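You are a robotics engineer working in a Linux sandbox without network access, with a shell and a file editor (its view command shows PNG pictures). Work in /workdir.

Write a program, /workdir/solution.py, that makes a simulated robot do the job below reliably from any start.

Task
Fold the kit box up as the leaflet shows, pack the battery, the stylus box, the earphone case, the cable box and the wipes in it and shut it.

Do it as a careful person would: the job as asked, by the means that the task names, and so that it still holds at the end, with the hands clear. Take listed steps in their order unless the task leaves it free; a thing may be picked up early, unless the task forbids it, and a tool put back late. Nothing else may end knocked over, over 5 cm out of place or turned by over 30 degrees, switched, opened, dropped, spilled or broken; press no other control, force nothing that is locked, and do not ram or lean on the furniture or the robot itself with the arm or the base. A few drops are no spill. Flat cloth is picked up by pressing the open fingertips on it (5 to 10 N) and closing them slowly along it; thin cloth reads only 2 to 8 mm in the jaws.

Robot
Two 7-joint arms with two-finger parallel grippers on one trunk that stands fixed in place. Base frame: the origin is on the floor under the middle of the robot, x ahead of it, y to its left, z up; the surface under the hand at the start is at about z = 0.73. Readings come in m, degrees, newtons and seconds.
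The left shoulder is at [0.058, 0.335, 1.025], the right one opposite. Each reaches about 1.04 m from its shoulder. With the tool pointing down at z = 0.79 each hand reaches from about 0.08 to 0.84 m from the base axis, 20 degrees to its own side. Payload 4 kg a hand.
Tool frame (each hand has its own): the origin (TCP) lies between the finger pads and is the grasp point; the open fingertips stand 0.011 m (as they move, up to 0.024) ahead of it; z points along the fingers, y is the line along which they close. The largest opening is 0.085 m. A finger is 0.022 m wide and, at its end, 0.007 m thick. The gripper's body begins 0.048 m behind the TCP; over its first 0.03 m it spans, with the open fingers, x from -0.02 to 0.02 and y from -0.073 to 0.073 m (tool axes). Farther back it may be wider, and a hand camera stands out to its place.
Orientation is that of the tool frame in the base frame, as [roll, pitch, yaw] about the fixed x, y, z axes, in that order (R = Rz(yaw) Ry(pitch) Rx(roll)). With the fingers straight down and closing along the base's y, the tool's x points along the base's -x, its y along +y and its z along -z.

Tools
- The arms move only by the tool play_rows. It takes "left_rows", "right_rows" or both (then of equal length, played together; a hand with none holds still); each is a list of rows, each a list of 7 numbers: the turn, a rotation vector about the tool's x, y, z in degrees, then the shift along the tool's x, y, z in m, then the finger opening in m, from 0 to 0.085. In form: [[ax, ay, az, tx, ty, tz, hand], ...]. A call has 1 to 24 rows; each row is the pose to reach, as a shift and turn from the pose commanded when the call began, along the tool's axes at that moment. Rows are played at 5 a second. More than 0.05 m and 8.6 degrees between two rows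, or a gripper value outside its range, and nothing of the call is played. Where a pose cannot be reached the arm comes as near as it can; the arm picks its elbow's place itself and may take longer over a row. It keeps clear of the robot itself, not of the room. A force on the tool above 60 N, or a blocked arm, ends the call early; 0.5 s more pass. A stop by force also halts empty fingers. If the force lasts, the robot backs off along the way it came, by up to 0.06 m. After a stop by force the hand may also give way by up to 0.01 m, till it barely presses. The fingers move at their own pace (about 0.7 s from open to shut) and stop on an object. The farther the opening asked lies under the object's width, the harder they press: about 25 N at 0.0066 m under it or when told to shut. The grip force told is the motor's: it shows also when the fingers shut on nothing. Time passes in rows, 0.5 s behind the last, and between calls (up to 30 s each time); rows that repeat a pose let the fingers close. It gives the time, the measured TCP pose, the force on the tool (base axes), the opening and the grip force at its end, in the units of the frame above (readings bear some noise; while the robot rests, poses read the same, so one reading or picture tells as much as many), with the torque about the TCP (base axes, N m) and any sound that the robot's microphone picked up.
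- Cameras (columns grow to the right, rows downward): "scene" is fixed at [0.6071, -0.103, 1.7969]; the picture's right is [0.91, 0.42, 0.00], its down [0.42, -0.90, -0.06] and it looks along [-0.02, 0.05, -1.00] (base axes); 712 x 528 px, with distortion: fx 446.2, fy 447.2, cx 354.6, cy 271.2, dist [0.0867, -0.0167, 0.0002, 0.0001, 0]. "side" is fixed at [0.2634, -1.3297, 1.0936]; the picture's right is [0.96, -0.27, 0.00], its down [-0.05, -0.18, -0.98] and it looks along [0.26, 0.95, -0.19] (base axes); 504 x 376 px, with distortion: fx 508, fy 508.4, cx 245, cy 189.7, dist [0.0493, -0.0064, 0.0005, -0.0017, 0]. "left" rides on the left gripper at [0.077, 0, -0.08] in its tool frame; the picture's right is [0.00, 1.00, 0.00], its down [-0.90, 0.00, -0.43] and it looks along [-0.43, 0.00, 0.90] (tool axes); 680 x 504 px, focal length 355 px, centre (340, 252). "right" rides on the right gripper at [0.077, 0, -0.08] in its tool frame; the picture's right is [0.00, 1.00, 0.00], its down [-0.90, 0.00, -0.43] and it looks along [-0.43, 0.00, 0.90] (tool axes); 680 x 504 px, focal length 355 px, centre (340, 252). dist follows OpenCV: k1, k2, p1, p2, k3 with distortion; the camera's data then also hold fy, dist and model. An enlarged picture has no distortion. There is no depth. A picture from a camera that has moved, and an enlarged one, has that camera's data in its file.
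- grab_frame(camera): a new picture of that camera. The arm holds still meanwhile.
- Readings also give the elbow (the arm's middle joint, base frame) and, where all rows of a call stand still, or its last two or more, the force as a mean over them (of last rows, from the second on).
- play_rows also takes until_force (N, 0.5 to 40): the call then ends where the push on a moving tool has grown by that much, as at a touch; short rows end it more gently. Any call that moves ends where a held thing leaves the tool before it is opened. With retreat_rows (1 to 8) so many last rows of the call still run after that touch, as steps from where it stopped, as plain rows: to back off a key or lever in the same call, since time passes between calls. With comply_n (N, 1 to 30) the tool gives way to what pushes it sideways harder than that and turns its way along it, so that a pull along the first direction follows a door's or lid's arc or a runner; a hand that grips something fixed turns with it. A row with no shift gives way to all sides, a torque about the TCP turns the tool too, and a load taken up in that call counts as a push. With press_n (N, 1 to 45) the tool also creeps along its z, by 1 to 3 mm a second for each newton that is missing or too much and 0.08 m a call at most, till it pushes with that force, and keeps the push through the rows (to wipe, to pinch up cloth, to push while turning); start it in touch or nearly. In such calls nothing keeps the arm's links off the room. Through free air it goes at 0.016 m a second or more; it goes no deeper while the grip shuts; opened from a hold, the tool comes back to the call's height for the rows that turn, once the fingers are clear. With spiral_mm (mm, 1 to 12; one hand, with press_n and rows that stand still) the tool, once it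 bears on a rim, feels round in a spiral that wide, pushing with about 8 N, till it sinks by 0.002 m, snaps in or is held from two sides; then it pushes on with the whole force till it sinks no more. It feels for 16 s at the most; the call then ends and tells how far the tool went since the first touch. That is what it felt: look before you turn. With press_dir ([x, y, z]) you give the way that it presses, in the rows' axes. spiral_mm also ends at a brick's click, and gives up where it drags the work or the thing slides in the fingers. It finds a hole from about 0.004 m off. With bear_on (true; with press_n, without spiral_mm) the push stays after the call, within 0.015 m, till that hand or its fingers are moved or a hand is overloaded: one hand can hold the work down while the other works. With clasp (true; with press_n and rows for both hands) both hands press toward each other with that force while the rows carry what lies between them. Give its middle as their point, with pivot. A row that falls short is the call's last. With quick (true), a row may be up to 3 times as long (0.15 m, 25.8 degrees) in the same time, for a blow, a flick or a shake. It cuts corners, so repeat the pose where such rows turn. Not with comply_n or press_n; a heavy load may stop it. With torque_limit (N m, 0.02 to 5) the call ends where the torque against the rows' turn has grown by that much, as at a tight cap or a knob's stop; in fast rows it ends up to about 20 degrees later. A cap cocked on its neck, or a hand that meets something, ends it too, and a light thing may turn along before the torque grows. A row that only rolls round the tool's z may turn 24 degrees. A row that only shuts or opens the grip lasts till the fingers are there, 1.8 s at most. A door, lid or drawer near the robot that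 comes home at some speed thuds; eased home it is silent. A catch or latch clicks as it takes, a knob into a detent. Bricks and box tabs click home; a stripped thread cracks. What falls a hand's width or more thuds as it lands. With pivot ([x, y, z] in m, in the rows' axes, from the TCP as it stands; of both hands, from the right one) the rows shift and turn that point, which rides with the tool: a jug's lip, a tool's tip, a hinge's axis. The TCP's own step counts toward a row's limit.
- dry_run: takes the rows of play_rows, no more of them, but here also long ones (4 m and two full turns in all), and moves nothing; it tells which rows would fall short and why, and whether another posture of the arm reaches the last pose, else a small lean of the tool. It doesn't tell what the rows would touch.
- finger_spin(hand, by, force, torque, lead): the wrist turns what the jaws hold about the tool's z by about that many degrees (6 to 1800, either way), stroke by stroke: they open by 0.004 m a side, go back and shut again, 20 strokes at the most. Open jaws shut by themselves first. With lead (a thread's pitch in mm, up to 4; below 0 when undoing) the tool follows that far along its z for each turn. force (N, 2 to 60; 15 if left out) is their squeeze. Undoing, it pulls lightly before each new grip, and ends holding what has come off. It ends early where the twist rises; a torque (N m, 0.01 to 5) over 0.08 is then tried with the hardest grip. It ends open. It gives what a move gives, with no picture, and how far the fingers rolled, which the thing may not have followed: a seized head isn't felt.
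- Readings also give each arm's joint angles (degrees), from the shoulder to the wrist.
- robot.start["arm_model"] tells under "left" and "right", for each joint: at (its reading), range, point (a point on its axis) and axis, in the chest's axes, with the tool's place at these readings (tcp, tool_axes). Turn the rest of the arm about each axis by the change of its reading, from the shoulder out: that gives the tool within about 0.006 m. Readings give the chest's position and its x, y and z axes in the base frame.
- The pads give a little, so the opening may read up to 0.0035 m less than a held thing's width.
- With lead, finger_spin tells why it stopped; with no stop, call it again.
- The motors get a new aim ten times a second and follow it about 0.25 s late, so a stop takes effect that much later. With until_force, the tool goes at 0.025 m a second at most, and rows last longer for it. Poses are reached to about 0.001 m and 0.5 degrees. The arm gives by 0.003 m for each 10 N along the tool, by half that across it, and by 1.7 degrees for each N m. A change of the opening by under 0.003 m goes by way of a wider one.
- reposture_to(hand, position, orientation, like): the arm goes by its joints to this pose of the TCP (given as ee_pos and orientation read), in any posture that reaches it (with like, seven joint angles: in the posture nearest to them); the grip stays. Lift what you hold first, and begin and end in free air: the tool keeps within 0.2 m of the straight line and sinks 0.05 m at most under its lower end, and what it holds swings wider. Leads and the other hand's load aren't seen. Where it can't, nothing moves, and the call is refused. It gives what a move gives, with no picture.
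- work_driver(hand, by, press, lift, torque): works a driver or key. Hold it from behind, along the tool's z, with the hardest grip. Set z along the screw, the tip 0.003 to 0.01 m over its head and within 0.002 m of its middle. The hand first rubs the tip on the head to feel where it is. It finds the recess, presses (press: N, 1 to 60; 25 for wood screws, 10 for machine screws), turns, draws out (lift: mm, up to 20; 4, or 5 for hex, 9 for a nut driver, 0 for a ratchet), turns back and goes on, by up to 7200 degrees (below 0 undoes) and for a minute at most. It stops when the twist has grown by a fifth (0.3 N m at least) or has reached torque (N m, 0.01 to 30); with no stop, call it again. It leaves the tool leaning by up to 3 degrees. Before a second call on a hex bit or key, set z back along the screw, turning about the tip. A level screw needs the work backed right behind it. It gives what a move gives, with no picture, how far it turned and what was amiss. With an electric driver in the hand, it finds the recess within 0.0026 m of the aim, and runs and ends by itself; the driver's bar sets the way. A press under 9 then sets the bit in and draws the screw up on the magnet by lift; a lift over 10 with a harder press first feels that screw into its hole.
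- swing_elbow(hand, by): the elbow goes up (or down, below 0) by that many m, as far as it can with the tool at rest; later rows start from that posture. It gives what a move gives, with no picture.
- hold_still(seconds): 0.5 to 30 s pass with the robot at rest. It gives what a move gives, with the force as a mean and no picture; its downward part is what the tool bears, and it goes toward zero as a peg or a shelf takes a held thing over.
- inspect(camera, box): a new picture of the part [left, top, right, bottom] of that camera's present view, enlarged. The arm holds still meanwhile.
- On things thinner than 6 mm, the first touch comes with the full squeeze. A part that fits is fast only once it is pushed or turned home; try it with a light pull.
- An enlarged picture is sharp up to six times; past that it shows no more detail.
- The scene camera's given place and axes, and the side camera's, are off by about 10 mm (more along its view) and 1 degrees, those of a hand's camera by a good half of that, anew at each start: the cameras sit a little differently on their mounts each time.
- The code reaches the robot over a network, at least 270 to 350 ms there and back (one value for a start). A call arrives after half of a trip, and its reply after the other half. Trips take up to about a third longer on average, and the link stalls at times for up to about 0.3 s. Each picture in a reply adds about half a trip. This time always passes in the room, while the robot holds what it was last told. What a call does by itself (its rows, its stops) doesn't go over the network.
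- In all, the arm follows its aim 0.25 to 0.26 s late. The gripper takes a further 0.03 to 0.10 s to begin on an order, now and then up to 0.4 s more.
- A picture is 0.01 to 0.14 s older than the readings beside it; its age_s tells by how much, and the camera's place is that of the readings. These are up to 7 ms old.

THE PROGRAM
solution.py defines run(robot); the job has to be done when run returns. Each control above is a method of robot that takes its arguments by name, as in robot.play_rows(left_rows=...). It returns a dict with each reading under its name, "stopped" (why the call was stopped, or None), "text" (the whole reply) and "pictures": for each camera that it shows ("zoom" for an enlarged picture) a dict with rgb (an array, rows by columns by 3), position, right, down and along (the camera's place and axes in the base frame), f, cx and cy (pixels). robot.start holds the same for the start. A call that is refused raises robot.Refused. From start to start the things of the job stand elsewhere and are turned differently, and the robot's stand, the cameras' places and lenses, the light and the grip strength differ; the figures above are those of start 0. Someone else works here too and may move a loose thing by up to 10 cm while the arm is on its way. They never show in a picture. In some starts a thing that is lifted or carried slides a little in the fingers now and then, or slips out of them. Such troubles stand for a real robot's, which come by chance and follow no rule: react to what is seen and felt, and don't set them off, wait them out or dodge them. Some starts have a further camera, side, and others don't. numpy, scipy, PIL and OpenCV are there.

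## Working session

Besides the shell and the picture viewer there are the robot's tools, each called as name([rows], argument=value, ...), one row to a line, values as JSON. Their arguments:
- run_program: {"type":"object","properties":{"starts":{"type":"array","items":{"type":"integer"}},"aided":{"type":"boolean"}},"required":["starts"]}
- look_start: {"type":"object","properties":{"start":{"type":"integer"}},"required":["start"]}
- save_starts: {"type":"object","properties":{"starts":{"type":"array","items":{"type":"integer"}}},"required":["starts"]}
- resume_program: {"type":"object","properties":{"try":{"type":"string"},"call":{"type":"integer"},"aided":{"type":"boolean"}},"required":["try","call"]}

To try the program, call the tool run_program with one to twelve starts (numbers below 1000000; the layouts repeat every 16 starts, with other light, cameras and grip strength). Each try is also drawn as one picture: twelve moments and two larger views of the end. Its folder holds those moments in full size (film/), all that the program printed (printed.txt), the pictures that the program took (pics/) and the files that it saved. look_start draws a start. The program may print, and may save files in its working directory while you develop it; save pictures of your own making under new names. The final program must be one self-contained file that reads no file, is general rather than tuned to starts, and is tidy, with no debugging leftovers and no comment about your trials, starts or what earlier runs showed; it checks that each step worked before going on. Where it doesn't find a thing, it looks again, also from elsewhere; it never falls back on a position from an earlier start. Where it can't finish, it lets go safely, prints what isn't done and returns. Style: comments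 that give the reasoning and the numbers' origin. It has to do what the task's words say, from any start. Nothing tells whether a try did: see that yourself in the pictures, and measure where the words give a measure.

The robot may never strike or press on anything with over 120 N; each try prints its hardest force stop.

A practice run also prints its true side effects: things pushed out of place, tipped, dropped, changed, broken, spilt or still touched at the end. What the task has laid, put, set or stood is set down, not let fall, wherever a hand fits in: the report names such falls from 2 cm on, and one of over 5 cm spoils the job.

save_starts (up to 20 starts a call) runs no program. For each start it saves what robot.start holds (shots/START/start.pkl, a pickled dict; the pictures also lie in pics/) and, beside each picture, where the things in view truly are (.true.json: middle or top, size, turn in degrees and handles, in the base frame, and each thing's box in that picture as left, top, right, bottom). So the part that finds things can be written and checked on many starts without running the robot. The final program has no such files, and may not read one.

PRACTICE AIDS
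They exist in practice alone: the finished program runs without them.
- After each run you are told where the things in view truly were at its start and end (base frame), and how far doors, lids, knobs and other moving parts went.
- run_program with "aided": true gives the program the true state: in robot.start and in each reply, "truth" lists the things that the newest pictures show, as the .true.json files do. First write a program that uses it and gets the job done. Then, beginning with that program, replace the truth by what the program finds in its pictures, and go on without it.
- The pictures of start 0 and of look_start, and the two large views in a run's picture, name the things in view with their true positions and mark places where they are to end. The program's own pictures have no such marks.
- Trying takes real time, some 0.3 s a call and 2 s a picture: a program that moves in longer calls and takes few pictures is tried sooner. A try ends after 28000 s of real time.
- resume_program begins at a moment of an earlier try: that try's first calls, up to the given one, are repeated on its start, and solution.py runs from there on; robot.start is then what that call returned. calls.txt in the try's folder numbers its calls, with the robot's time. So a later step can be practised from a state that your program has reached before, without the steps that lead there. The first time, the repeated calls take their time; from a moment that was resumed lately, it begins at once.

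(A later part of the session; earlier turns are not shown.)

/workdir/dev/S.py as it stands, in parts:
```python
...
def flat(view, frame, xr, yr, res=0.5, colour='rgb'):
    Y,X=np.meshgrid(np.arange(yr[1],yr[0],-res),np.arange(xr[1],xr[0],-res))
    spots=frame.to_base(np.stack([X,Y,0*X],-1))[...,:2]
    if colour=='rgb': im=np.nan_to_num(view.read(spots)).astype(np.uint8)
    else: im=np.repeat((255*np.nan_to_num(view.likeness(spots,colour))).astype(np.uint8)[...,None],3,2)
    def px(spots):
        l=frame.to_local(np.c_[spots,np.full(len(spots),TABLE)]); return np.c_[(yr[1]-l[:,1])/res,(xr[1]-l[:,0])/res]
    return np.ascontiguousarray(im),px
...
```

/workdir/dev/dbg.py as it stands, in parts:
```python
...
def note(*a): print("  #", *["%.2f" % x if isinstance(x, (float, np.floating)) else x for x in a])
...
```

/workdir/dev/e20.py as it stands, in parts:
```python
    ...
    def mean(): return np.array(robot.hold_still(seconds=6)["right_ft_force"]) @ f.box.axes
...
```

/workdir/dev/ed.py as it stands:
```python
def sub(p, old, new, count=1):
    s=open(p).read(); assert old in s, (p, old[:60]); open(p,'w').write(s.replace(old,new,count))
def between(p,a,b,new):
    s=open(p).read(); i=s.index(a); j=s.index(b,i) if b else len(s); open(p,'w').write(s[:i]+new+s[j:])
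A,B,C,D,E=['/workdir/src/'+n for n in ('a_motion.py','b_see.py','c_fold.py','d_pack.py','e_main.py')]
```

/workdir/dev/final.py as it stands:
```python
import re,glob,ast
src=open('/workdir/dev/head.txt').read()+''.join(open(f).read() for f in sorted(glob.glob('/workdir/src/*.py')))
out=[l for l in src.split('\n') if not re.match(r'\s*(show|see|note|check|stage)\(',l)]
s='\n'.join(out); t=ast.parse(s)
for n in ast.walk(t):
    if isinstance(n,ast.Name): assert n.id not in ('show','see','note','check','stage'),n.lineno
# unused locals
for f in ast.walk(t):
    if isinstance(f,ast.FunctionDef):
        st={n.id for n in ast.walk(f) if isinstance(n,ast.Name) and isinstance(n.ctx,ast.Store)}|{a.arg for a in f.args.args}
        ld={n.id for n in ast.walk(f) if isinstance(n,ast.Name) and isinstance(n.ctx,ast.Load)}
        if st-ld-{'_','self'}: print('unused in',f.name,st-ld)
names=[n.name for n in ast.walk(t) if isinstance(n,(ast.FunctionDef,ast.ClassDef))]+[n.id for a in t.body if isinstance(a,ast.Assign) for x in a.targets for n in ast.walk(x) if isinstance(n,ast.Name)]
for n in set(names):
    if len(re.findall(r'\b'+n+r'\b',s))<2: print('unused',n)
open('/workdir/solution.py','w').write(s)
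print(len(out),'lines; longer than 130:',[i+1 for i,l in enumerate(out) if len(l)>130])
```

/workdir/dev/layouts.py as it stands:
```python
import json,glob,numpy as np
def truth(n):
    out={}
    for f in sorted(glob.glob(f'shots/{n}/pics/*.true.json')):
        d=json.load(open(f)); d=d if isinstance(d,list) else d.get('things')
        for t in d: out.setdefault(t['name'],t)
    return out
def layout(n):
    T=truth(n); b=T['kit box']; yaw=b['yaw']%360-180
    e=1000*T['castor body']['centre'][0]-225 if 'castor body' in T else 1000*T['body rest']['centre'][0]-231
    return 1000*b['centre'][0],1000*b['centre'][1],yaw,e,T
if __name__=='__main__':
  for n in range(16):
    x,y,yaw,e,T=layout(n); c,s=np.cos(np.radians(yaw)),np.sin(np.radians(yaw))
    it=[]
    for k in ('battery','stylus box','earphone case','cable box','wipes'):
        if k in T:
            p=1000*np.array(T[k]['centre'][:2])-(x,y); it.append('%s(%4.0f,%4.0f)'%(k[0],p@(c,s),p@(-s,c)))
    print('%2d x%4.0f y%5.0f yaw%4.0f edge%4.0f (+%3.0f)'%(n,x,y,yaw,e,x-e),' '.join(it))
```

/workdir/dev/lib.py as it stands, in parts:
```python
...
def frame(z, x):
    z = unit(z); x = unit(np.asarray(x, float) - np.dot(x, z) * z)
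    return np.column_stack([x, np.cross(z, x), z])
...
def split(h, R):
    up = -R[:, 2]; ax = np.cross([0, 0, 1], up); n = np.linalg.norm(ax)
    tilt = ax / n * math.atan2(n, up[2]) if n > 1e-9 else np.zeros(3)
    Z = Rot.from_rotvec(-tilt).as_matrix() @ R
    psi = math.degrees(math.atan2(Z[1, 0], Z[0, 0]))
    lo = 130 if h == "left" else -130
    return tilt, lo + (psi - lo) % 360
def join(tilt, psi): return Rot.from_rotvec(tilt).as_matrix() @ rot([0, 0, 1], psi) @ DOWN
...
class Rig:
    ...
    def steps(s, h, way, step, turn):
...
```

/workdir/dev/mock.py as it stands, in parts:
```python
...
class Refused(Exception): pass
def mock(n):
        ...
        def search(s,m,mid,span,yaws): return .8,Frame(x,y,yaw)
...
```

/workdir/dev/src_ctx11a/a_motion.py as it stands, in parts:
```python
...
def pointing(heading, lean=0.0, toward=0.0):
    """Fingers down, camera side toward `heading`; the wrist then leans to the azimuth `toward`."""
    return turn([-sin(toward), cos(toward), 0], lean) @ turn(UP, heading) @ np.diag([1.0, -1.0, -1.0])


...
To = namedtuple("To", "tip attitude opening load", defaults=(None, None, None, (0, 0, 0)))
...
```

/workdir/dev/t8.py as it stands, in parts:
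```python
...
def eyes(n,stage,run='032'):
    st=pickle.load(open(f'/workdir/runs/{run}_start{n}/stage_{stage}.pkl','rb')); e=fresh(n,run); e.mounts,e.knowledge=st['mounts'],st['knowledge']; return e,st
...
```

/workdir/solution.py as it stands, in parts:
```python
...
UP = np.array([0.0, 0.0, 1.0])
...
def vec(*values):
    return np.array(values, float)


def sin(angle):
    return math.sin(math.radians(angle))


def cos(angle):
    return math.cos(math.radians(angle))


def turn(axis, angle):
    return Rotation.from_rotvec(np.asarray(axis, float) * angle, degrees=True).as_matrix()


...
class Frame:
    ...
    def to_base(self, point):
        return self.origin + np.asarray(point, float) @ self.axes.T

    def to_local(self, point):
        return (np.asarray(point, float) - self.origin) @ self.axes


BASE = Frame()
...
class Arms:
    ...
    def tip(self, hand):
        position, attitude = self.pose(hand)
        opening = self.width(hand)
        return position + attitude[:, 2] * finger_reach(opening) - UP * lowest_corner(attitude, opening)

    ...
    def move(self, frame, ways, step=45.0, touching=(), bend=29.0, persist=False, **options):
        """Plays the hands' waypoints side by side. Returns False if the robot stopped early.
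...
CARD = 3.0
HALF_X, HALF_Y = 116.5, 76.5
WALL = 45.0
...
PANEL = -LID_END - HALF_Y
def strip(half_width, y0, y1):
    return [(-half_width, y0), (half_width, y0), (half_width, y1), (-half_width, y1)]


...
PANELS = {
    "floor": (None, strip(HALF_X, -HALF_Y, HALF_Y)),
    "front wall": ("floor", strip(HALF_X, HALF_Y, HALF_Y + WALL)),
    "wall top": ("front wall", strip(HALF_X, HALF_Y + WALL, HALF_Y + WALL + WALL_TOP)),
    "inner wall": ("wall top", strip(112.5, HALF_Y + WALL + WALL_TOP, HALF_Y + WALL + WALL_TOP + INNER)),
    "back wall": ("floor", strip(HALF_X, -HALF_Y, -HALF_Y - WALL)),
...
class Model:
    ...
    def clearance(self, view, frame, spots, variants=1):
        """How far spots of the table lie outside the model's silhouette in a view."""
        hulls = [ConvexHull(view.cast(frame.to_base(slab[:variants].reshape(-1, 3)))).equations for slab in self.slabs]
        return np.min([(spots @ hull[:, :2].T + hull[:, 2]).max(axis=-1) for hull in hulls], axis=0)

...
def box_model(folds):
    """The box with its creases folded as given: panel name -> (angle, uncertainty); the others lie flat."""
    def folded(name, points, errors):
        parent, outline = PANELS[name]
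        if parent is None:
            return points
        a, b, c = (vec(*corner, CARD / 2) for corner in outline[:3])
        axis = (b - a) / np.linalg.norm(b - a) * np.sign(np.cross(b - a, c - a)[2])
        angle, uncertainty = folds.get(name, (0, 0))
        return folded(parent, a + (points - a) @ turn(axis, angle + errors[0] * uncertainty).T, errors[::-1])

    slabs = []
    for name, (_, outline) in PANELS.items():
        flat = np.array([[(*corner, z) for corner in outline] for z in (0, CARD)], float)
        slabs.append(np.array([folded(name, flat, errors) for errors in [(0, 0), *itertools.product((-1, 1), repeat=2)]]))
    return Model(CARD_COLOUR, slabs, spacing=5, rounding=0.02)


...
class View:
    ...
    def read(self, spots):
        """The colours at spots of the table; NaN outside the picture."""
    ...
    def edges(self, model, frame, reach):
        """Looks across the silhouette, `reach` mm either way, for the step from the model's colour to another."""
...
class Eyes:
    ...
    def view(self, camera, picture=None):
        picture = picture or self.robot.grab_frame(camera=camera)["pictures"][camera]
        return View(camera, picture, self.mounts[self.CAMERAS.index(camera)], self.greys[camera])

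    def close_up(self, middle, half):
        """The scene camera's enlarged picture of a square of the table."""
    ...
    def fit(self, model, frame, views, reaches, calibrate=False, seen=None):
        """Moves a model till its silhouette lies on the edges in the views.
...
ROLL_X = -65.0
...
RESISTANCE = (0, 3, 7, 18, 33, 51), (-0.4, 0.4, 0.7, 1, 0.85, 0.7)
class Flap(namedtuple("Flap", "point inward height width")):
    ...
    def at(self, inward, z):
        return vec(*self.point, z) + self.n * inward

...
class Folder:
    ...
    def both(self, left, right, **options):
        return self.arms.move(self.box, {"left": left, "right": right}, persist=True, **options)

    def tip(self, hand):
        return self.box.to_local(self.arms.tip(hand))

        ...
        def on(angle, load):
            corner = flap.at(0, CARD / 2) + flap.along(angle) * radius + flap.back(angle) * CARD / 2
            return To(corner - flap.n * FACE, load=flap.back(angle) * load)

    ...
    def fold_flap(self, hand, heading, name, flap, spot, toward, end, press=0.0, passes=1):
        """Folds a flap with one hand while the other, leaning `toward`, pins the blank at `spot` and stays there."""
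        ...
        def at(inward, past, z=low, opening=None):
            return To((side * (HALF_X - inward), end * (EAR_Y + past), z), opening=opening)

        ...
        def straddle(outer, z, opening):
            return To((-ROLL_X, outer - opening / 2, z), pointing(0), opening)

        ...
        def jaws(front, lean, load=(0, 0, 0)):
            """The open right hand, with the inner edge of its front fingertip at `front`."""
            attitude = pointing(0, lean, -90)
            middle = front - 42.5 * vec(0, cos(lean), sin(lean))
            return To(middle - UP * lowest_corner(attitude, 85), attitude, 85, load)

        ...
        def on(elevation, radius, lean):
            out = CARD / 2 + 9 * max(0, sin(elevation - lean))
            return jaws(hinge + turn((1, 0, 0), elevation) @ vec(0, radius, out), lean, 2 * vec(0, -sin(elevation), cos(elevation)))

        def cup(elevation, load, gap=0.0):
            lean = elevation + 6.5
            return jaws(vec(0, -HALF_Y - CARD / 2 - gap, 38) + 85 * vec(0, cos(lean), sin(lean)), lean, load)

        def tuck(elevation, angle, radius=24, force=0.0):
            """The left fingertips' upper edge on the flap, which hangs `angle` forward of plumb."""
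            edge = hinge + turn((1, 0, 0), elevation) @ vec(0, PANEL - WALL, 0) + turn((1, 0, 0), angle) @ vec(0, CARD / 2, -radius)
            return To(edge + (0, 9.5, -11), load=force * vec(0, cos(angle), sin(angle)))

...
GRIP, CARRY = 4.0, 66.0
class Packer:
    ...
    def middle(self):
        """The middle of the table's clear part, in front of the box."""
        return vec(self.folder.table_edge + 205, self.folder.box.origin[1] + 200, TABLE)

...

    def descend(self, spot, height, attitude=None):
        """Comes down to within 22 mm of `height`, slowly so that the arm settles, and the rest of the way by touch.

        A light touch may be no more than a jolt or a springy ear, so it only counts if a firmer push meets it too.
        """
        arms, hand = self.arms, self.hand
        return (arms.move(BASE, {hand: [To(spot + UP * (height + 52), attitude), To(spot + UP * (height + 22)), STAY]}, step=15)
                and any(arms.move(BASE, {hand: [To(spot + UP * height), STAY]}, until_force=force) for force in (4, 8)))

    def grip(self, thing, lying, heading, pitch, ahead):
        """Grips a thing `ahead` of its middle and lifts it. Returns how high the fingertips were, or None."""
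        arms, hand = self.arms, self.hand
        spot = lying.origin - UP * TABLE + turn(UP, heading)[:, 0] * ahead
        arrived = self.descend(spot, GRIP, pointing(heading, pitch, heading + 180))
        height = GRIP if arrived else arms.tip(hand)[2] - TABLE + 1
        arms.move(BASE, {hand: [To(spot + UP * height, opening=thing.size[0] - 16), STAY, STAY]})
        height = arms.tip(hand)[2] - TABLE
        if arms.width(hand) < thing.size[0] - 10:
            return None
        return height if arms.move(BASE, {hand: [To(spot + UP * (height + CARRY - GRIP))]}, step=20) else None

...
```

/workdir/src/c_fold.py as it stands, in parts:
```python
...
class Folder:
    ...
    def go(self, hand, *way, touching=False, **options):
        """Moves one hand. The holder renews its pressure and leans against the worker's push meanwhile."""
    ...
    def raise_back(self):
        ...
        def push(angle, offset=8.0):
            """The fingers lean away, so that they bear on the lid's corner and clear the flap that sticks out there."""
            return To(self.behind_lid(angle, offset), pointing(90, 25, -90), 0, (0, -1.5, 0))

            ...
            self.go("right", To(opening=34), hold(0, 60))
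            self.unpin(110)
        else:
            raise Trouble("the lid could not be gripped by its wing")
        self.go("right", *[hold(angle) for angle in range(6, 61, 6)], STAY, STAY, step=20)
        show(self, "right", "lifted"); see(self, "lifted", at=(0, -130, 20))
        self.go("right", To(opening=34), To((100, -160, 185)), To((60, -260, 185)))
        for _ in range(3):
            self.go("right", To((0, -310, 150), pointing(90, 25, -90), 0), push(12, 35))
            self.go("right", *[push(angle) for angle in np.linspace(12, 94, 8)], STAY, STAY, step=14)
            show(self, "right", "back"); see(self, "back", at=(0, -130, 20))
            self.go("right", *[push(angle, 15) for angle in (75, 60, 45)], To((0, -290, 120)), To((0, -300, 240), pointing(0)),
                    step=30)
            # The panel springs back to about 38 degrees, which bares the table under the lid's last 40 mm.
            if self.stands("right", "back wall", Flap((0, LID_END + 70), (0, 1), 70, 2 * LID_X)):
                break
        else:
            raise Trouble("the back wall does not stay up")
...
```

```bash
cd /workdir && python3 - <<'EOF'
import sys; sys.path.insert(0,'/workdir/dev')
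from ed import *
sub(C,'''            self.go("right", To((0, -310, 150), pointing(90, 25, -90), 0), push(12, 35))
''','''            self.go("right", To((0, -310, 150), pointing(90, 25, -90), 0))
            self.go("right", push(12, 35))
''')
EOF
for f in src/*.py; do awk -v f=$f 'length>120 && $0 !~ /^ *(show|see|note|check|stage)\(/ {print substr(f,5,1) NR": "$0}' $f; done
```

```text
a202:             swings = {hand: Rotation.from_matrix(a1 @ a0.T).as_rotvec(degrees=True) for hand, (_, a0, _, a1, _) in moves.items()}
a221:         short = {key.split()[0]: int(re.search(r"\d+", text)[0]) for key, text in self.now.items() if "out of reach" in key}
a261:             orientation=Rotation.from_matrix(reachable).as_euler("xyz", degrees=True).tolist(), like=[-20, 23, -54, 98, 19, 70, -38])
b37:             ("wing", "lid", [(LID_X, -128), (LID_X, -257.5), (LID_X + WING, -247), (LID_X + WING, -175), (144, -158), (132, -141)])):
b71:         out, back = ((self.clearance(view, frame, spots[0] + way * steps[..., None] * normals) > 0.8 * steps - 0.5).all(axis=0)
b73:         doubt = np.maximum(np.ptp((spots * normals).sum(axis=-1), axis=0) / 2, -self.clearance(view, frame, spots[0], None))
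b92:         slabs.append(np.array([folded(name, flat, errors) for errors in [(0, 0), *itertools.product((-1, 1), repeat=2)]]))
b165:                 # Between the walls and under a hand there is up to a third less light, and no table to mistake for white.
b170:         along, across = np.moveaxis(tint @ [[colour[0], -colour[1]], [colour[1], colour[0]]] / np.dot(colour, colour), -1, 0)
b234:         self.greys = {camera: View(camera, robot.start["pictures"][camera], np.zeros(6)).grey for camera in self.CAMERAS}
b294:         poses = [view.search(model, frame.origin[:2], vec(140, 140), frame.yaw + np.arange(-9, 10, 3), 0.5)[1] for view in views]
b296:         return self.fit(model, poses[-1], views, (30, 12, 5, 3), True, [view.edges(model, pose, 8) for view, pose in zip(views, poses)])[0]
c51:         """Finds the blank and the table's edge, and calibrates the cameras: each hand's sees half of the blank or more."""
c68:         return [self.eyes.close_up(self.box.to_base((0, -60, 0))[:2], 300), self.eyes.view("left"), self.eyes.view("right")]
c167:         # A lean for reach lifts one corner of the pad. If that one led, it would ride over the card, so the hand turns a little.
c171:         self.go(hand, To(out, load=UP * 7), To(edge, load=UP * 8 - n * 2), To(edge, load=UP * 10 - n * 0.85 * push), STAY, step=5)
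c182:         # Too little push lets the edge slip and too much shoves the blank, so each part of the arc starts from what is felt.
c187:             arc = [To(crease + flap.height * flap.along(angle), load=flap.along(angle) * push * min(1, 1.25 - angle / 150)
c188:                       + flap.back(angle) * need * np.interp(angle, *RESISTANCE)) for angle in angles if angle > start - 2]
c217:         self.go(hand, *again, on(min(end - 15, 140), 1), on(100, 0), To(flap.at(-28, radius + 6)), To(flap.at(-28, 70)), step=16)
c264:             self.go(hand, at(-14, 42), at(2, 38), at(14, 29, 21), at(0, 24, 22, 48), STAY, at(0, -20, 24), To(opening=24),
c321:         # A thing may lie right at the blank's edge. Coming off the card, the fingers edge it aside rather than land on it.
c327:             self.go(hand, To((0, 133, 18)), To((0, 131, 18), opening=30), To((0, HALF_Y + crest, 18), opening=0), STAY, STAY,
c363:         """The right jaws reach below the rolled wall's free edge; from there they have the leverage to press it flat."""
c369:         self.go("right", straddle(83, 9, 44), straddle(82, 9, 30), straddle(81, 9, 16), straddle(74, 9, 0), STAY, STAY, step=8)
c374:         self.go("right", To(opening=30), STAY, To((-ROLL_X, middle, 75)), To((-ROLL_X, middle - 20, 80), pointing(90, 12, -90), 0))
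c443:             self.fold_flap("right", 90, ("wing", side), flap, spot, self.azimuth("left", *spot), 170, press=12, passes=2)
c493:             self.go("right", *[push(angle, 15) for angle in (75, 60, 45)], To((0, -290, 120)), To((0, -300, 240), pointing(0)),
c519:             return jaws(hinge + turn((1, 0, 0), elevation) @ vec(0, radius, out), lean, 2 * vec(0, -sin(elevation), cos(elevation)))
c527:             edge = hinge + turn((1, 0, 0), elevation) @ vec(0, PANEL - WALL, 0) + turn((1, 0, 0), angle) @ vec(0, CARD / 2, -radius)
c534:         self.go("right", *[behind(angle) for angle in (35, 50, 65, 80, 92)], on(80, 127, 12), on(70, 118, 16), on(58, 105, 22),
c540:         self.both([tuck(20, 75, 30), tuck(20, 50), tuck(20, 35, force=3), tuck(20, 20, force=5), tuck(20, 5, force=6), STAY],
c541:                   [cup(20, (0, -1, 2)), STAY, cup(20, (0, -2, 2)), cup(20, (0, -4, 3)), cup(20, (0, -5, 3)), STAY], step=8)
c543:         self.both([tuck(15, 3, 23, 6), tuck(10, 0, 13, 6), STAY], [cup(15, (0, -5, 4)), cup(10, (0, -5, 5)), STAY], step=5)
d35:         low, high = np.clip([middle[:2] - span, middle[:2] + span], (edge + 20, -1000), (edge + 400, view.box.origin[1] + 465))
d111:         corners = self.folder.box.to_local(lying.to_base([(x, y, 0) for x, y in strip(length / 2, -width / 2, width / 2)]))
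d114:         return astray < tolerance and np.abs(corners[:, 0]).max() < 108 and -70 < corners[:, 1].min() and corners[:, 1].max() < 62
d122:         return (arms.move(BASE, {hand: [To(spot + UP * (height + 52), attitude), To(spot + UP * (height + 22)), STAY]}, step=15)
d157:         self.arms.move(BASE, {self.hand: [To(tip, opening=thing.size[0] + 7), STAY, To(tip + UP * 25), To((*tip[:2], CARRY + 10))]}, step=25)
d160:         """Draws a thing 30 mm sideways with a fingertip on its top: one that stands falls over, one that lies slides."""
d171:         self.arms.move(BASE, {hand: [To(top, load=UP * 8), To(top + 30 * way, load=UP * 8 - 4 * way), STAY]}, step=8, touching=[hand])
d178:         shapes = [thing._replace(size=size) for size in ((height, width, length), (height, length, width)) if size[2] > 30]
```

```bash
cd /workdir && cat dev/mock.py && cat dev/full.py
```

```text
# kinematic mock: catches exceptions, heading and reach violations, and close hands
import sys, os, pickle, numpy as np
sys.path.insert(0,'/workdir/dev'); os.makedirs('/tmp/mock',exist_ok=True)
import layouts
os.chdir('/workdir'); L={n:layouts.layout(n) for n in range(16)}; os.chdir('/tmp/mock')
G={}; exec(compile(open('/workdir/solution.py').read(),'solution.py','exec'),G); say=print
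globals().update({k:v for k,v in G.items() if k not in('print','__builtins__')})
class Refused(Exception): pass
def mock(n):
    x,y,yaw,edge,T=L[n]; start=pickle.load(open(f'/workdir/shots/{n}/start.pkl','rb')); S=dict(stage='',worst={},rows=0,h={'left':0,'right':0})
    now={k:v for k,v in start.items() if k!='pictures'}; now['stopped']=None; now['text']=''; aim={}; loads={h:np.zeros(3) for h in SHOULDER}
    def flag(k,v): S['worst'][S['stage'],k]=max(S['worst'].get((S['stage'],k),0),v)
    def put(h,p,a): now[h+'_ee_pos']=list(p/1000); now[h+'_orientation']=list(Rotation.from_matrix(a).as_euler('xyz',degrees=True))
    class R:
        def reposture_to(s,hand,position,orientation,like):
            aim[hand]=(1000*np.array(position),Rotation.from_euler('xyz',orientation,degrees=True).as_matrix()); put(hand,*aim[hand]); S['h'][hand]=0; return dict(now)
        def swing_elbow(s,hand,by): return dict(now)
        def hold_still(s,seconds): return dict(now)
        def play_rows(s,**kw):
            path={}
            for h in SHOULDER:
                rows=kw.get(h+'_rows')
                if not rows: continue
                assert len(rows)<=24; p0,a0=aim[h]; last=aim[h]; path[h]=[]
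                for r in rows:
                    p,a=p0+a0@np.array(r[3:6])*1000,a0@turn(r[:3],1); assert 0<=r[6]<=.085
                    assert np.linalg.norm(p-last[0])<50 and Rotation.from_matrix(a@last[1].T).magnitude()<np.radians(8.6)
                    last=(p,a); path[h].append(last); hd=np.degrees(np.arctan2(a[1,0]+a[0,1],a[0,0]-a[1,1])); S['h'][h]+=(hd-S['h'][h]+180)%360-180
                    lo,hi=HEADINGS[h]
                    if not lo-3<S['h'][h]<hi+3: flag(h+' heading',max(lo-S['h'][h],S['h'][h]-hi))
                    span=np.linalg.norm(p-309*a[:,2]-SHOULDER[h])
                    if span>730 or span<247: flag(h+' span',max(span-730,247-span)); len(sys.argv)>1 and say(h,np.round(p),span,np.round(aim[h][0]))
                    lean=np.degrees(np.arccos(min(1,-a[2,2])))
                    if lean>12 and S['stage'].startswith('pack') and p[2]<770: flag(h+' lean',lean)
                    cam=p+a@(100,0,-70)
                    for q in (cam,p+a@(0,45,-60),p+a@(0,-45,-60)):
                        v=q[0]-(q[2]-730)/2-edge+11-411
                        if v>-10: flag(h+' leaflet+10',v+10)
                aim[h]=last; put(h,last[0]+Arms.give(h,last[0])@loads[h],last[1]); now[h+'_ft_force']=list(loads[h]); now[h+'_gripper_width']=rows[-1][6]+.008*(S['stage'].startswith('pack'))+.004*(rows[-1][6]<.004 and S['stage'].startswith('fold up'))
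            k=max(map(len,path.values())); S['rows']+=k+4
            for i in range(k):
                P=[]
                for h in SHOULDER:
                    p,a=path[h][i] if h in path else aim[h]
                    P.append(np.array([(*(p+a@c),r) for c,r in (((0,0,10),15),((0,0,-30),30),((0,0,-80),45),((75,0,-85),30),((0,0,-150),45),((0,0,-230),45),((0,0,-309),50))]))
                d=(np.linalg.norm(P[0][:,None,:3]-P[1][None,:,:3],axis=-1)-P[0][:,None,3]-P[1][None,:,3]).min()
                if d<15: flag('close',15-d); len(sys.argv)>1 and say('close',round(d),np.round(P[0][0,:3]),np.round(P[1][0,:3]),divmod((np.linalg.norm(P[0][:,None,:3]-P[1][None,:,:3],axis=-1)-P[0][:,None,3]-P[1][None,:,3]).argmin(),7))
            now['heard']='click, click' if max(l[2] for l in loads.values())>44 else ''; return dict(now)
    R.start=start; R.Refused=Refused
    g0=Arms._goals
    def goals(s,h,way,frame,t,b):
        for w in way:
            if w.tip is not None: loads[h]=frame.axes@np.asarray(w.load,float)
        return g0(s,h,way,frame,t,b)
    Arms._goals=goals
    things={t.colour:Frame(*(1000*np.array(T[t.name]['centre'][:2])),T[t.name]['yaw']+90) for t in THINGS}
    class V:
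        camera='scene'; picture=None
        def spill(s,*a): return 0
        def search(s,m,mid,span,yaws): return .8,Frame(x,y,yaw)
    Eyes.view=Eyes.close_up=lambda s,*a:V(); Eyes.fit=lambda s,m,f,*a,**k:(Frame(*f.origin[:2],f.yaw),300); Eyes.find=lambda s,m,*a:things[m.colour]; Eyes.calibrate=lambda s,m,f,v:(s.mounts.fill(.1),f)[1]; Eyes.table_edge=staticmethod(lambda *a:edge-11)
    Folder.is_shut=lambda s:True; Folder.stands=lambda *a:True
    lay=Packer.lay
    def lay1(s,t,h,*a):
        r=lay(s,t,h,*a); things[t.colour]=Frame(*s.folder.box.to_base((*t.place,0))[:2],h); return r
    Packer.lay=lay1
    G['see']=G['check']=lambda *a,**k:None; G['stage']=lambda f,name:S.update(stage=name); out=[]; G['print']=lambda *a:out.append(' '.join(map(str,a)))
    G['run'](R()); Arms._goals=g0; Packer.lay=lay
    say(n,out[-1][:60],'%ds'%(S['rows']/5),'; '.join('%s %s %.0f'%(k[0][:14],k[1],v) for k,v in S['worst'].items()))
    if len(sys.argv)>1: say('\n'.join(o for o in out if 'plan' in o))
for n in [int(a) for a in sys.argv[1:]] or range(16): mock(n)
```

```bash
cd /workdir && python3 - <<'EOF'
import sys; sys.path.insert(0,'/workdir/dev')
from ed import *
M='/workdir/dev/mock.py'
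sub(M,"and S['stage'].startswith('fold up'))","and S['stage'][:5] in ('fold ','raise'))")
sub(M,"            path={}\n","            path={}; S['sum']=S.get('sum',0)+sum(np.abs(np.array(v,float)).sum() for v in kw.values())\n")
sub(M,"'%ds'%(S['rows']/5),","'%ds %.5f'%(S['rows']/5,S['sum']),")
EOF
dev/mk full && python3 dev/mock.py | tee /tmp/mock_before.txt
```

```text
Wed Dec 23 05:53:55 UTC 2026
0 The box is folded, packed and shut. 469s 16098.28886 crease the lid close 10
1 The box is folded, packed and shut. 484s 16891.28022 crease the lid close 4
2 The box is folded, packed and shut. 478s 24829.22229 crease the lid close 9
3 The box is folded, packed and shut. 474s 21297.12658 crease the lid close 9
4 The box is folded, packed and shut. 463s 20897.84300 crease the lid close 9
5 The box is folded, packed and shut. 456s 17104.01280 crease the lid close 10
6 The box is folded, packed and shut. 455s 16689.37353 crease the lid close 9
7 The box is folded, packed and shut. 456s 16094.29290 crease the lid close 9
8 The box is folded, packed and shut. 454s 15853.00988 crease the lid close 9
9 The box is folded, packed and shut. 459s 17629.82799 crease the lid close 10
10 The box is folded, packed and shut. 460s 18782.26562 crease the lid close 10
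11 The box is folded, packed and shut. 456s 16351.24893 crease the lid close 9
12 The box is folded, packed and shut. 478s 15337.95745 pack the thing left lean 20
13 The box is folded, packed and shut. 469s 16802.81007 crease the lid close 10
14 The box is folded, packed and shut. 473s 18139.21379 crease the lid close 10
15 The box is folded, packed and shut. 454s 15764.46156 crease the lid close 10
```

```bash
cd /workdir && cp -r src dev/src_ctx11b && cat > /tmp/e.py <<'EOF'
import sys; sys.path.insert(0,'/workdir/dev')
from ed import *
def br(p, line_start, at, indent):
    """break the one line that holds line_start before `at`"""
    L=open(p).read().split('\n'); I=[i for i,l in enumerate(L) if line_start in l]; assert len(I)==1,(line_start,I)
    l=L[I[0]]; k=l.rindex(at); L[I[0]]=l[:k].rstrip()+'\n'+' '*indent+l[k:]; open(p,'w').write('\n'.join(L))
br(A,'swings = {hand','for hand, (_',22)
br(A,'short = {key.split','for key, text',17)
br(A,'orientation=Rotation.from_matrix(reachable)','like=',12)
br(B,'("wing", "lid"','(144, -158)',29)
sub(B,'''        out, back = ((self.clearance(view, frame, spots[0] + way * steps[..., None] * normals) > 0.8 * steps - 0.5).all(axis=0)
                     for way in (1, -1))
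        doubt = np.maximum(np.ptp((spots * normals).sum(axis=-1), axis=0) / 2, -self.clearance(view, frame, spots[0], None))
''','''        beside = [spots[0] + way * steps[..., None] * normals for way in (1, -1)]
        out, back = ((self.clearance(view, frame, probes) > 0.8 * steps - 0.5).all(axis=0) for probes in beside)
        sway = np.ptp((spots * normals).sum(axis=-1), axis=0) / 2
        doubt = np.maximum(sway, -self.clearance(view, frame, spots[0], None))
''')
sub(B,'''    slabs = []
    for name, (_, outline) in PANELS.items():''','''    slabs, variants = [], [(0, 0), *itertools.product((-1, 1), repeat=2)]
    for name, (_, outline) in PANELS.items():''')
sub(B,'for errors in [(0, 0), *itertools.product((-1, 1), repeat=2)]]))','for errors in variants]))')
sub(B,'# Between the walls and under a hand there is up to a third less light, and no table to mistake for white.','# In the box and under a hand there is up to a third less light, and no table to mistake for white.')
sub(B,'''        along, across = np.moveaxis(tint @ [[colour[0], -colour[1]], [colour[1], colour[0]]] / np.dot(colour, colour), -1, 0)
''','''        axes = [[colour[0], -colour[1]], [colour[1], colour[0]]]
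        along, across = np.moveaxis(tint @ axes / np.dot(colour, colour), -1, 0)
''')
br(B,'self.greys = {camera','for camera in',22)
sub(B,'''        poses = [view.search(model, frame.origin[:2], vec(140, 140), frame.yaw + np.arange(-9, 10, 3), 0.5)[1] for view in views]
''','''        yaws = frame.yaw + np.arange(-9, 10, 3)
        poses = [view.search(model, frame.origin[:2], vec(140, 140), yaws, unseen=0.5)[1] for view in views]
''')
sub(B,'''        return self.fit(model, poses[-1], views, (30, 12, 5, 3), True, [view.edges(model, pose, 8) for view, pose in zip(views, poses)])[0]
''','''        seen = [view.edges(model, pose, 8) for view, pose in zip(views, poses)]
        return self.fit(model, poses[-1], views, (30, 12, 5, 3), calibrate=True, seen=seen)[0]
''')
sub(C,'''"""Finds the blank and the table's edge, and calibrates the cameras: each hand's sees half of the blank or more."""''','''"""Finds the blank and the table's edge, and calibrates the cameras; each hand's sees half the blank or more."""''')
sub(C,'''        return [self.eyes.close_up(self.box.to_base((0, -60, 0))[:2], 300), self.eyes.view("left"), self.eyes.view("right")]
''','''        middle = self.box.to_base((0, -60, 0))[:2]
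        return [self.eyes.close_up(middle, 300), self.eyes.view("left"), self.eyes.view("right")]
''')
sub(C,'''        # A lean for reach lifts one corner of the pad. If that one led, it would ride over the card, so the hand turns a little.
''','''        # A lean for reach lifts one corner of the pad. If that one led, it would ride over the card,
        # so the hand turns a little.
''')
br(C,'self.go(hand, To(out, load=UP * 7)','To(edge, load=UP * 10',16)
sub(C,'''        # Too little push lets the edge slip and too much shoves the blank, so each part of the arc starts from what is felt.
''','''        # Too little push lets the edge slip and too much shoves the blank, so each part of the arc starts from
        # what is felt.
''')
sub(C,'''            arc = [To(crease + flap.height * flap.along(angle), load=flap.along(angle) * push * min(1, 1.25 - angle / 150)
                      + flap.back(angle) * need * np.interp(angle, *RESISTANCE)) for angle in angles if angle > start - 2]
''','''            arc = [To(crease + flap.height * flap.along(angle),
                      load=flap.along(angle) * push * min(1, 1.25 - angle / 150)
                      + flap.back(angle) * need * np.interp(angle, *RESISTANCE))
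                   for angle in angles if angle > start - 2]
''')
br(C,'self.go(hand, *again','To(flap.at(-28, radius',16)
sub(C,'''at(0, 24, 22, 48), STAY, at(0, -20, 24), To(opening=24),
                    at(1.5''','''at(0, 24, 22, 48), STAY,
                    at(0, -20, 24), To(opening=24), at(1.5''')
sub(C,'''        # A thing may lie right at the blank's edge. Coming off the card, the fingers edge it aside rather than land on it.
''','''        # A thing may lie right at the blank's edge. Coming off the card, the fingers nudge it rather than land on it.
''')
sub(C,'''To((0, 131, 18), opening=30), To((0, HALF_Y + crest, 18), opening=0), STAY, STAY,
                    step=30)''','''To((0, 131, 18), opening=30), To((0, HALF_Y + crest, 18), opening=0),
                    STAY, STAY, step=30)''')
sub(C,'''"""The right jaws reach below the rolled wall's free edge; from there they have the leverage to press it flat."""''','''"""The right jaws reach below the rolled wall's free edge, where they have the leverage to press it flat."""''')
br(C,'self.go("right", straddle(83, 9, 44)','STAY, STAY',16)
br(C,'self.go("right", To(opening=30), STAY, To((-ROLL_X','To((-ROLL_X, middle - 20',16)
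br(C,'self.fold_flap("right", 90, ("wing"','press=12',27)
sub(C,'''for angle in (75, 60, 45)], To((0, -290, 120)), To((0, -300, 240), pointing(0)),
                    step=30)''','''for angle in (75, 60, 45)],
                    To((0, -290, 120)), To((0, -300, 240), pointing(0)), step=30)''')
sub(C,'''            return jaws(hinge + turn((1, 0, 0), elevation) @ vec(0, radius, out), lean, 2 * vec(0, -sin(elevation), cos(elevation)))
''','''            load = 2 * vec(0, -sin(elevation), cos(elevation))
            return jaws(hinge + turn((1, 0, 0), elevation) @ vec(0, radius, out), lean, load)
''')
sub(C,'''            edge = hinge + turn((1, 0, 0), elevation) @ vec(0, PANEL - WALL, 0) + turn((1, 0, 0), angle) @ vec(0, CARD / 2, -radius)
''','''            crease = hinge + turn((1, 0, 0), elevation) @ vec(0, PANEL - WALL, 0)
            edge = crease + turn((1, 0, 0), angle) @ vec(0, CARD / 2, -radius)
''')
sub(C,'''on(80, 127, 12), on(70, 118, 16), on(58, 105, 22),
                on(46, 90, 28)''','''on(80, 127, 12), on(70, 118, 16),
                on(58, 105, 22), on(46, 90, 28)''')
sub(C,'''        self.both([tuck(20, 75, 30), tuck(20, 50), tuck(20, 35, force=3), tuck(20, 20, force=5), tuck(20, 5, force=6), STAY],
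                  [cup(20, (0, -1, 2)), STAY, cup(20, (0, -2, 2)), cup(20, (0, -4, 3)), cup(20, (0, -5, 3)), STAY], step=8)
''','''        self.both([tuck(20, 75, 30), tuck(20, 50), tuck(20, 35, force=3),
                   tuck(20, 20, force=5), tuck(20, 5, force=6), STAY],
                  [cup(20, (0, -1, 2)), STAY, cup(20, (0, -2, 2)),
                   cup(20, (0, -4, 3)), cup(20, (0, -5, 3)), STAY], step=8)
''')
br(C,'self.both([tuck(15, 3, 23, 6)','[cup(15',18)
sub(D,'''        low, high = np.clip([middle[:2] - span, middle[:2] + span], (edge + 20, -1000), (edge + 400, view.box.origin[1] + 465))
''','''        limits = (edge + 20, -1000), (edge + 400, view.box.origin[1] + 465)
        low, high = np.clip([middle[:2] - span, middle[:2] + span], *limits)
''')
between(D,'''        corners = self.folder.box.to_local(lying.to_base([(x, y, 0)''','''    def descend''','''        outline = lying.to_base([(*corner, 0) for corner in strip(length / 2, -width / 2, width / 2)])
        x, y, _ = self.folder.box.to_local(outline).T
        astray = np.linalg.norm(vec(x.mean(), y.mean()) - thing.place)
        note("lies", thing.name, x.mean(), y.mean(), (lying.yaw - self.folder.box.yaw - thing.lengthwise + 90) % 180 - 90)
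        return astray < tolerance and np.abs(x).max() < 108 and -70 < y.min() and y.max() < 62

''')
between(D,'''        return (arms.move(BASE, {hand: [To(spot + UP * (height + 52)''','''    def grip''','''        fast = [To(spot + UP * (height + 52), attitude), To(spot + UP * (height + 22)), STAY]
        slow = [To(spot + UP * height), STAY]
        return (arms.move(BASE, {hand: fast}, step=15)
                and any(arms.move(BASE, {hand: slow}, until_force=force) for force in (4, 8)))

''')
sub(D,'''        self.arms.move(BASE, {self.hand: [To(tip, opening=thing.size[0] + 7), STAY, To(tip + UP * 25), To((*tip[:2], CARRY + 10))]}, step=25)
''','''        way = [To(tip, opening=thing.size[0] + 7), STAY, To(tip + UP * 25), To((*tip[:2], CARRY + 10))]
        self.arms.move(BASE, {self.hand: way}, step=25)
''')
sub(D,'''"""Draws a thing 30 mm sideways with a fingertip on its top: one that stands falls over, one that lies slides."""''','''"""Draws a thing 30 mm sideways with a fingertip on its top: if it stands it falls over, else it slides."""''')
sub(D,'''        self.arms.move(BASE, {hand: [To(top, load=UP * 8), To(top + 30 * way, load=UP * 8 - 4 * way), STAY]}, step=8, touching=[hand])
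''','''        stroke = [To(top, load=UP * 8), To(top + 30 * way, load=UP * 8 - 4 * way), STAY]
        self.arms.move(BASE, {hand: stroke}, step=8, touching=[hand])
''')
sub(D,'''        shapes = [thing._replace(size=size) for size in ((height, width, length), (height, length, width)) if size[2] > 30]
''','''        sizes = (height, width, length), (height, length, width)
        shapes = [thing._replace(size=size) for size in sizes if size[2] > 30]
''')
EOF
python3 /tmp/e.py && dev/mk full && python3 dev/mock.py > /tmp/mock_after.txt; diff /tmp/mock_before.txt /tmp/mock_after.txt && echo same
for f in src/*.py; do awk -v f=$f 'length>120 && $0 !~ /^ *(show|see|note|check|stage)\(/ {print substr(f,5,1) NR": "$0}' $f; done; python3 dev/final.py; python3 -m pyflakes solution.py 2>&1 | head; grep -n -i -E "start|trial|run |earlier|seen" solution.py | grep -E '#|"""'
```

```text
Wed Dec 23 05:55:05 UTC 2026
same
unused run
1424 lines; longer than 130: []
python3.13: No module named pyflakes
408:        """`grey` is the table's colour in an earlier picture of this camera; each camera has its own cast."""
788:        # The forces now felt set the push exactly and ease the fingertips off the table; the edge may start to rise.
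796:        # Too little push lets the edge slip and too much shoves the blank, so each part of the arc starts from
855:            # A flap that an earlier attempt left half raised offers no edge, but can be pushed over.
1147:        """Seen at a slant from behind, a lid that gapes by 10 mm stands out 14 mm past the shut box's outline."""
1362:            # The white case may not show in the hand's shadow. Where it has twice been seen from afar, that has to do.
```

```bash
cd /workdir && ls; ls notes* 2>/dev/null; find . -iname "*leaf*" | head
```

```text
dev
pics
runs
shots
solution.py
src
start0
tmp.png
```

run_program(starts=[257,258,259,260,261,262,263,264,265,266,267,268])

```text
start 257: the program ran to its end; ended at 615 s after 330 calls; force stops 0; side effects: none; picture: runs/063_start257/film.png
truly, at the start (base frame, m): kit box middle [0.535, -0.252, 0.731], turned 165.0 degrees; battery middle [0.443, 0.028, 0.739], turned 66.0 degrees; kit box inside top [0.535, -0.254, 0.733], turned 165.0 degrees; stylus box middle [0.377, 0.149, 0.738], turned 180.0 degrees; earphone case middle [0.556, -0.008, 0.739], turned -96.0 degrees; cable box middle [0.512, 0.112, 0.739], turned -97.0 degrees; wipes middle [0.659, -0.013, 0.738], turned -2.0 degrees; castor body middle [0.574, 0.218, 0.757], turned -90.0 degrees; body rest middle [0.58, 0.218, 0.745], turned -90.0 degrees; grey castor wheel middle [0.433, 0.242, 0.739], turned -90.0 degrees; grey castor wheel middle [0.433, 0.158, 0.739], turned -90.0 degrees; castor stem middle [0.433, 0.315, 0.758], turned -90.0 degrees; brake disc middle [0.417, 0.358, 0.752], turned -90.0 degrees; castor axle middle [0.451, 0.396, 0.771], turned -90.0 degrees; hub cap middle [0.411, 0.4, 0.748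], turned -90.0 degrees; kit box back wall middle [0.51, -0.348, 0.731], turned to -0.0 degrees (shut 90.0, open 0.0)
truly, at the end (base frame, m): kit box middle [0.527, -0.22, 0.731], turned -179.0 degrees; battery middle [0.472, -0.253, 0.742], turned 91.0 degrees; kit box inside top [0.527, -0.222, 0.733], turned -179.0 degrees; stylus box middle [0.581, -0.26, 0.741], turned 91.0 degrees; earphone case middle [0.467, -0.2, 0.742], turned -178.0 degrees; cable box middle [0.593, -0.202, 0.742], turned -179.0 degrees; wipes middle [0.529, -0.199, 0.741], turned 1.0 degrees; kit box wall top middle [0.526, -0.147, 0.777], turned to 89.2 degrees (shut 90.0, open 0.0); kit box front wall middle [0.526, -0.143, 0.754], turned to 89.3 degrees (shut 90.0, open 0.0); kit box inner wall middle [0.526, -0.15, 0.755], turned to 89.9 degrees (shut 90.0, open 0.0); kit box lid flap middle [0.526, -0.155, 0.752], turned to 85.3 degrees (shut 90.0, open 0.0); kit box left front ear middle [0.614, -0.145, 0.754], turned to 89.6 degrees (shut 90.0, open 0.0); kit box right front ear middle [0.438, -0.149, 0.754], turned to 89.6 degrees (shut 90.0, open 0.0); kit box lid middle [0.528, -0.227, 0.773], turned to 94.5 degrees (shut 90.0, open 0.0); kit box left lid wing middle [0.638, -0.222, 0.756], turned to 94.7 degrees (shut 90.0, open 0.0); kit box left side middle [0.644, -0.217, 0.754], turned to 89.6 degrees (shut 90.0, open 0.0)
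truly, parts that move: kit box back wall turns from 90 (shut) to 0 (open) degrees: -0 at the start, -0.1 to 90.8 on the way, 88.1 at the end; kit box right lid wing turns from 90 (shut) to 0 (open) degrees: 0 at the start, 0 to 172 on the way, 95.5 at the end; kit box lid turns from 90 (shut) to 0 (open) degrees: 0 at the start, -2.4 to 94.5 on the way, 94.5 at the end; kit box right back ear turns from 90 (shut) to 0 (open) degrees: 0 at the start, -28.5 to 172 on the way, 95.7 at the end; kit box lid flap turns from 90 (shut) to 0 (open) degrees: 0 at the start, 0 to 117.4 on the way, 85.3 at the end; kit box inner wall turns from 90 (shut) to 0 (open) degrees: 0 at the start, -3.9 to 128.9 on the way, 89.9 at the end; kit box left lid wing turns from 90 (shut) to 0 (open) degrees: 0 at the start, 0 to 172 on the way, 94.7 at the end; kit box wall top turns from 90 (shut) to 0 (open) degrees: -0 at the start, -0 to 93.8 on the way, 89.2 at the end
The box is folded, packed and shut.

start 258: the program ran to its end; ended at 600 s after 322 calls; force stops 0; side effects: none; picture: runs/063_start258/film.png
truly, at the start (base frame, m): kit box middle [0.407, -0.14, 0.731], turned -155.0 degrees; battery middle [0.31, 0.117, 0.739], turned -88.0 degrees; kit box inside top [0.408, -0.142, 0.733], turned -155.0 degrees; stylus box middle [0.223, 0.148, 0.738], turned -166.0 degrees; earphone case middle [0.438, 0.104, 0.739], turned -79.0 degrees; cable box middle [0.442, 0.207, 0.739], turned 49.0 degrees; wipes middle [0.531, 0.131, 0.738], turned -159.0 degrees; kit box left back ear middle [0.575, -0.171, 0.731], turned to 0.0 degrees (shut 90.0, open 0.0); kit box back wall middle [0.449, -0.23, 0.731], turned to 0.0 degrees (shut 90.0, open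 0.0); kit box left side middle [0.533, -0.082, 0.731], turned to 0.0 degrees (shut 90.0, open 0.0); castor body middle [0.424, 0.367, 0.757], turned -90.0 degrees; kit box left lid wing middle [0.607, -0.264, 0.731], turned to 0.0 degrees (shut 90.0, open 0.0); kit box lid middle [0.488, -0.316, 0.731], turned to 0.0 degrees (shut 90.0, open 0.0); body rest middle [0.43, 0.368, 0.745], turned -90.0 degrees; kit box left front ear middle [0.491, 0.011, 0.731], turned to 0.0 degrees (shut 90.0, open 0.0); kit box front wall middle [0.365, -0.05, 0.731], turned to -0.0 degrees (shut 90.0, open 0.0)
truly, at the end (base frame, m): kit box middle [0.435, -0.118, 0.731], turned -179.0 degrees; battery middle [0.385, -0.152, 0.742], turned -88.0 degrees; kit box inside top [0.435, -0.119, 0.733], turned -179.0 degrees; stylus box middle [0.486, -0.158, 0.741], turned 92.0 degrees; earphone case middle [0.372, -0.097, 0.742], turned 2.0 degrees; cable box middle [0.497, -0.101, 0.742], turned 2.0 degrees; wipes middle [0.434, -0.094, 0.741], turned -178.0 degrees; kit box wall top middle [0.433, -0.044, 0.777], turned to 88.6 degrees (shut 90.0, open 0.0); kit box front wall middle [0.433, -0.041, 0.754], turned to 89.3 degrees (shut 90.0, open 0.0); kit box inner wall middle [0.433, -0.048, 0.755], turned to 90.5 degrees (shut 90.0, open 0.0); kit box lid flap middle [0.434, -0.052, 0.752], turned to 86.4 degrees (shut 90.0, open 0.0); kit box left front ear middle [0.521, -0.042, 0.754], turned to 89.6 degrees (shut 90.0, open 0.0); kit box right front ear middle [0.345, -0.046, 0.754], turned to 89.6 degrees (shut 90.0, open 0.0); kit box lid middle [0.435, -0.123, 0.773], turned to 93.5 degrees (shut 90.0, open 0.0); kit box left lid wing middle [0.545, -0.119, 0.756], turned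 to 95.7 degrees (shut 90.0, open 0.0); kit box right lid wing middle [0.325, -0.124, 0.756], turned to 95.8 degrees (shut 90.0, open 0.0)
truly, parts that move: kit box left back ear turns from 90 (shut) to 0 (open) degrees: 0 at the start, -28.1 to 172 on the way, 89.5 at the end; kit box back wall turns from 90 (shut) to 0 (open) degrees: 0 at the start, -0.2 to 90.8 on the way, 89 at the end; kit box left side turns from 90 (shut) to 0 (open) degrees: 0 at the start, 0 to 147.3 on the way, 89.5 at the end; kit box left lid wing turns from 90 (shut) to 0 (open) degrees: 0 at the start, 0 to 172 on the way, 95.7 at the end; kit box lid turns from 90 (shut) to 0 (open) degrees: 0 at the start, -2.5 to 93.5 on the way, 93.5 at the end; kit box left front ear turns from 90 (shut) to 0 (open) degrees: 0 at the start, -28.2 to 172 on the way, 89.6 at the end; kit box front wall turns from 90 (shut) to 0 (open) degrees: -0 at the start, -0.2 to 91 on the way, 89.3 at the end; kit box right lid wing turns from 90 (shut) to 0 (open) degrees: 0 at the start, 0 to 172 on the way, 95.8 at the end
The box is folded, packed and shut.

start 259: the program ran to its end; ended at 624 s after 348 calls; force stops 0; side effects: none; picture: runs/063_start259/film.png
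truly, at the start (base frame, m): kit box middle [0.402, -0.209, 0.731], turned -166.0 degrees; battery middle [0.549, 0.173, 0.739], turned -103.0 degrees; kit box inside top [0.403, -0.211, 0.733], turned -166.0 degrees; stylus box middle [0.253, 0.014, 0.738], turned -166.0 degrees; earphone case middle [0.331, 0.02, 0.739], turned 11.0 degrees; cable box middle [0.418, 0.169, 0.739], turned -90.0 degrees; wipes middle [0.529, 0.039, 0.738], turned 27.0 degrees; castor body middle [0.424, 0.268, 0.757], turned -90.0 degrees; kit box left side middle [0.537, -0.175, 0.731], turned to 0.0 degrees (shut 90.0, open 0.0); kit box left back ear middle [0.561, -0.271, 0.731], turned to 0.0 degrees (shut 90.0, open 0.0); leaflet middle [0.715, -0.159, 0.863], turned -93.0 degrees; kit box back wall middle [0.426, -0.306, 0.731], turned to -0.0 degrees (shut 90.0, open 0.0); body rest middle [0.43, 0.268, 0.745], turned -90.0 degrees; kit box left front ear middle [0.512, -0.077, 0.731], turned to -0.0 degrees (shut 90.0, open 0.0); kit box left lid wing middle [0.575, -0.368, 0.731], turned to 0.0 degrees (shut 90.0, open 0.0); kit box front wall middle [0.378, -0.113, 0.731], turned to -0.0 degrees (shut 90.0, open 0.0)
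truly, at the end (base frame, m): kit box middle [0.444, -0.173, 0.731], turned -177.0 degrees; battery middle [0.391, -0.211, 0.742], turned -87.0 degrees; kit box inside top [0.444, -0.175, 0.733], turned -177.0 degrees; stylus box middle [0.494, -0.212, 0.741], turned -87.0 degrees; earphone case middle [0.381, -0.154, 0.742], turned 3.0 degrees; cable box middle [0.508, -0.156, 0.742], turned -176.0 degrees; wipes middle [0.444, -0.15, 0.741], turned 3.0 degrees; kit box wall top middle [0.44, -0.1, 0.777], turned to 87.9 degrees (shut 90.0, open 0.0); kit box front wall middle [0.439, -0.097, 0.754], turned to 89.3 degrees (shut 90.0, open 0.0); kit box inner wall middle [0.44, -0.104, 0.755], turned to 91.1 degrees (shut 90.0, open 0.0); kit box lid flap middle [0.44, -0.108, 0.752], turned to 86.4 degrees (shut 90.0, open 0.0); kit box left front ear middle [0.528, -0.095, 0.754], turned to 89.6 degrees (shut 90.0, open 0.0); kit box right front ear middle [0.352, -0.105, 0.754], turned to 89.6 degrees (shut 90.0, open 0.0); kit box lid middle [0.444, -0.179, 0.773], turned to 93.6 degrees (shut 90.0, open 0.0); kit box back wall middle [0.448, -0.25, 0.754], turned to 89.0 degrees (shut 90.0, open 0.0); kit box left lid wing middle [0.554, -0.171, 0.756], turned to 95.7 degrees (shut 90.0, open 0.0)
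truly, parts that move: kit box left side turns from 90 (shut) to 0 (open) degrees: 0 at the start, 0 to 148 on the way, 89.5 at the end; kit box left back ear turns from 90 (shut) to 0 (open) degrees: 0 at the start, -30.3 to 172 on the way, 89.5 at the end; kit box back wall turns from 90 (shut) to 0 (open) degrees: -0 at the start, -0.3 to 90.8 on the way, 89 at the end; kit box left front ear turns from 90 (shut) to 0 (open) degrees: -0 at the start, -30.4 to 172 on the way, 89.6 at the end; kit box left lid wing turns from 90 (shut) to 0 (open) degrees: 0 at the start, 0 to 172 on the way, 95.7 at the end; kit box front wall turns from 90 (shut) to 0 (open) degrees: -0 at the start, -0.2 to 92.6 on the way, 89.3 at the end; kit box lid turns from 90 (shut) to 0 (open) degrees: 0 at the start, -2.4 to 93.6 on the way, 93.6 at the end; kit box right lid wing turns from 90 (shut) to 0 (open) degrees: 0 at the start, 0 to 172 on the way, 95.5 at the end
The box is folded, packed and shut.

start 260: the program ran to its end; ended at 598 s after 326 calls; force stops 0; side effects: none; picture: runs/063_start260/film.png
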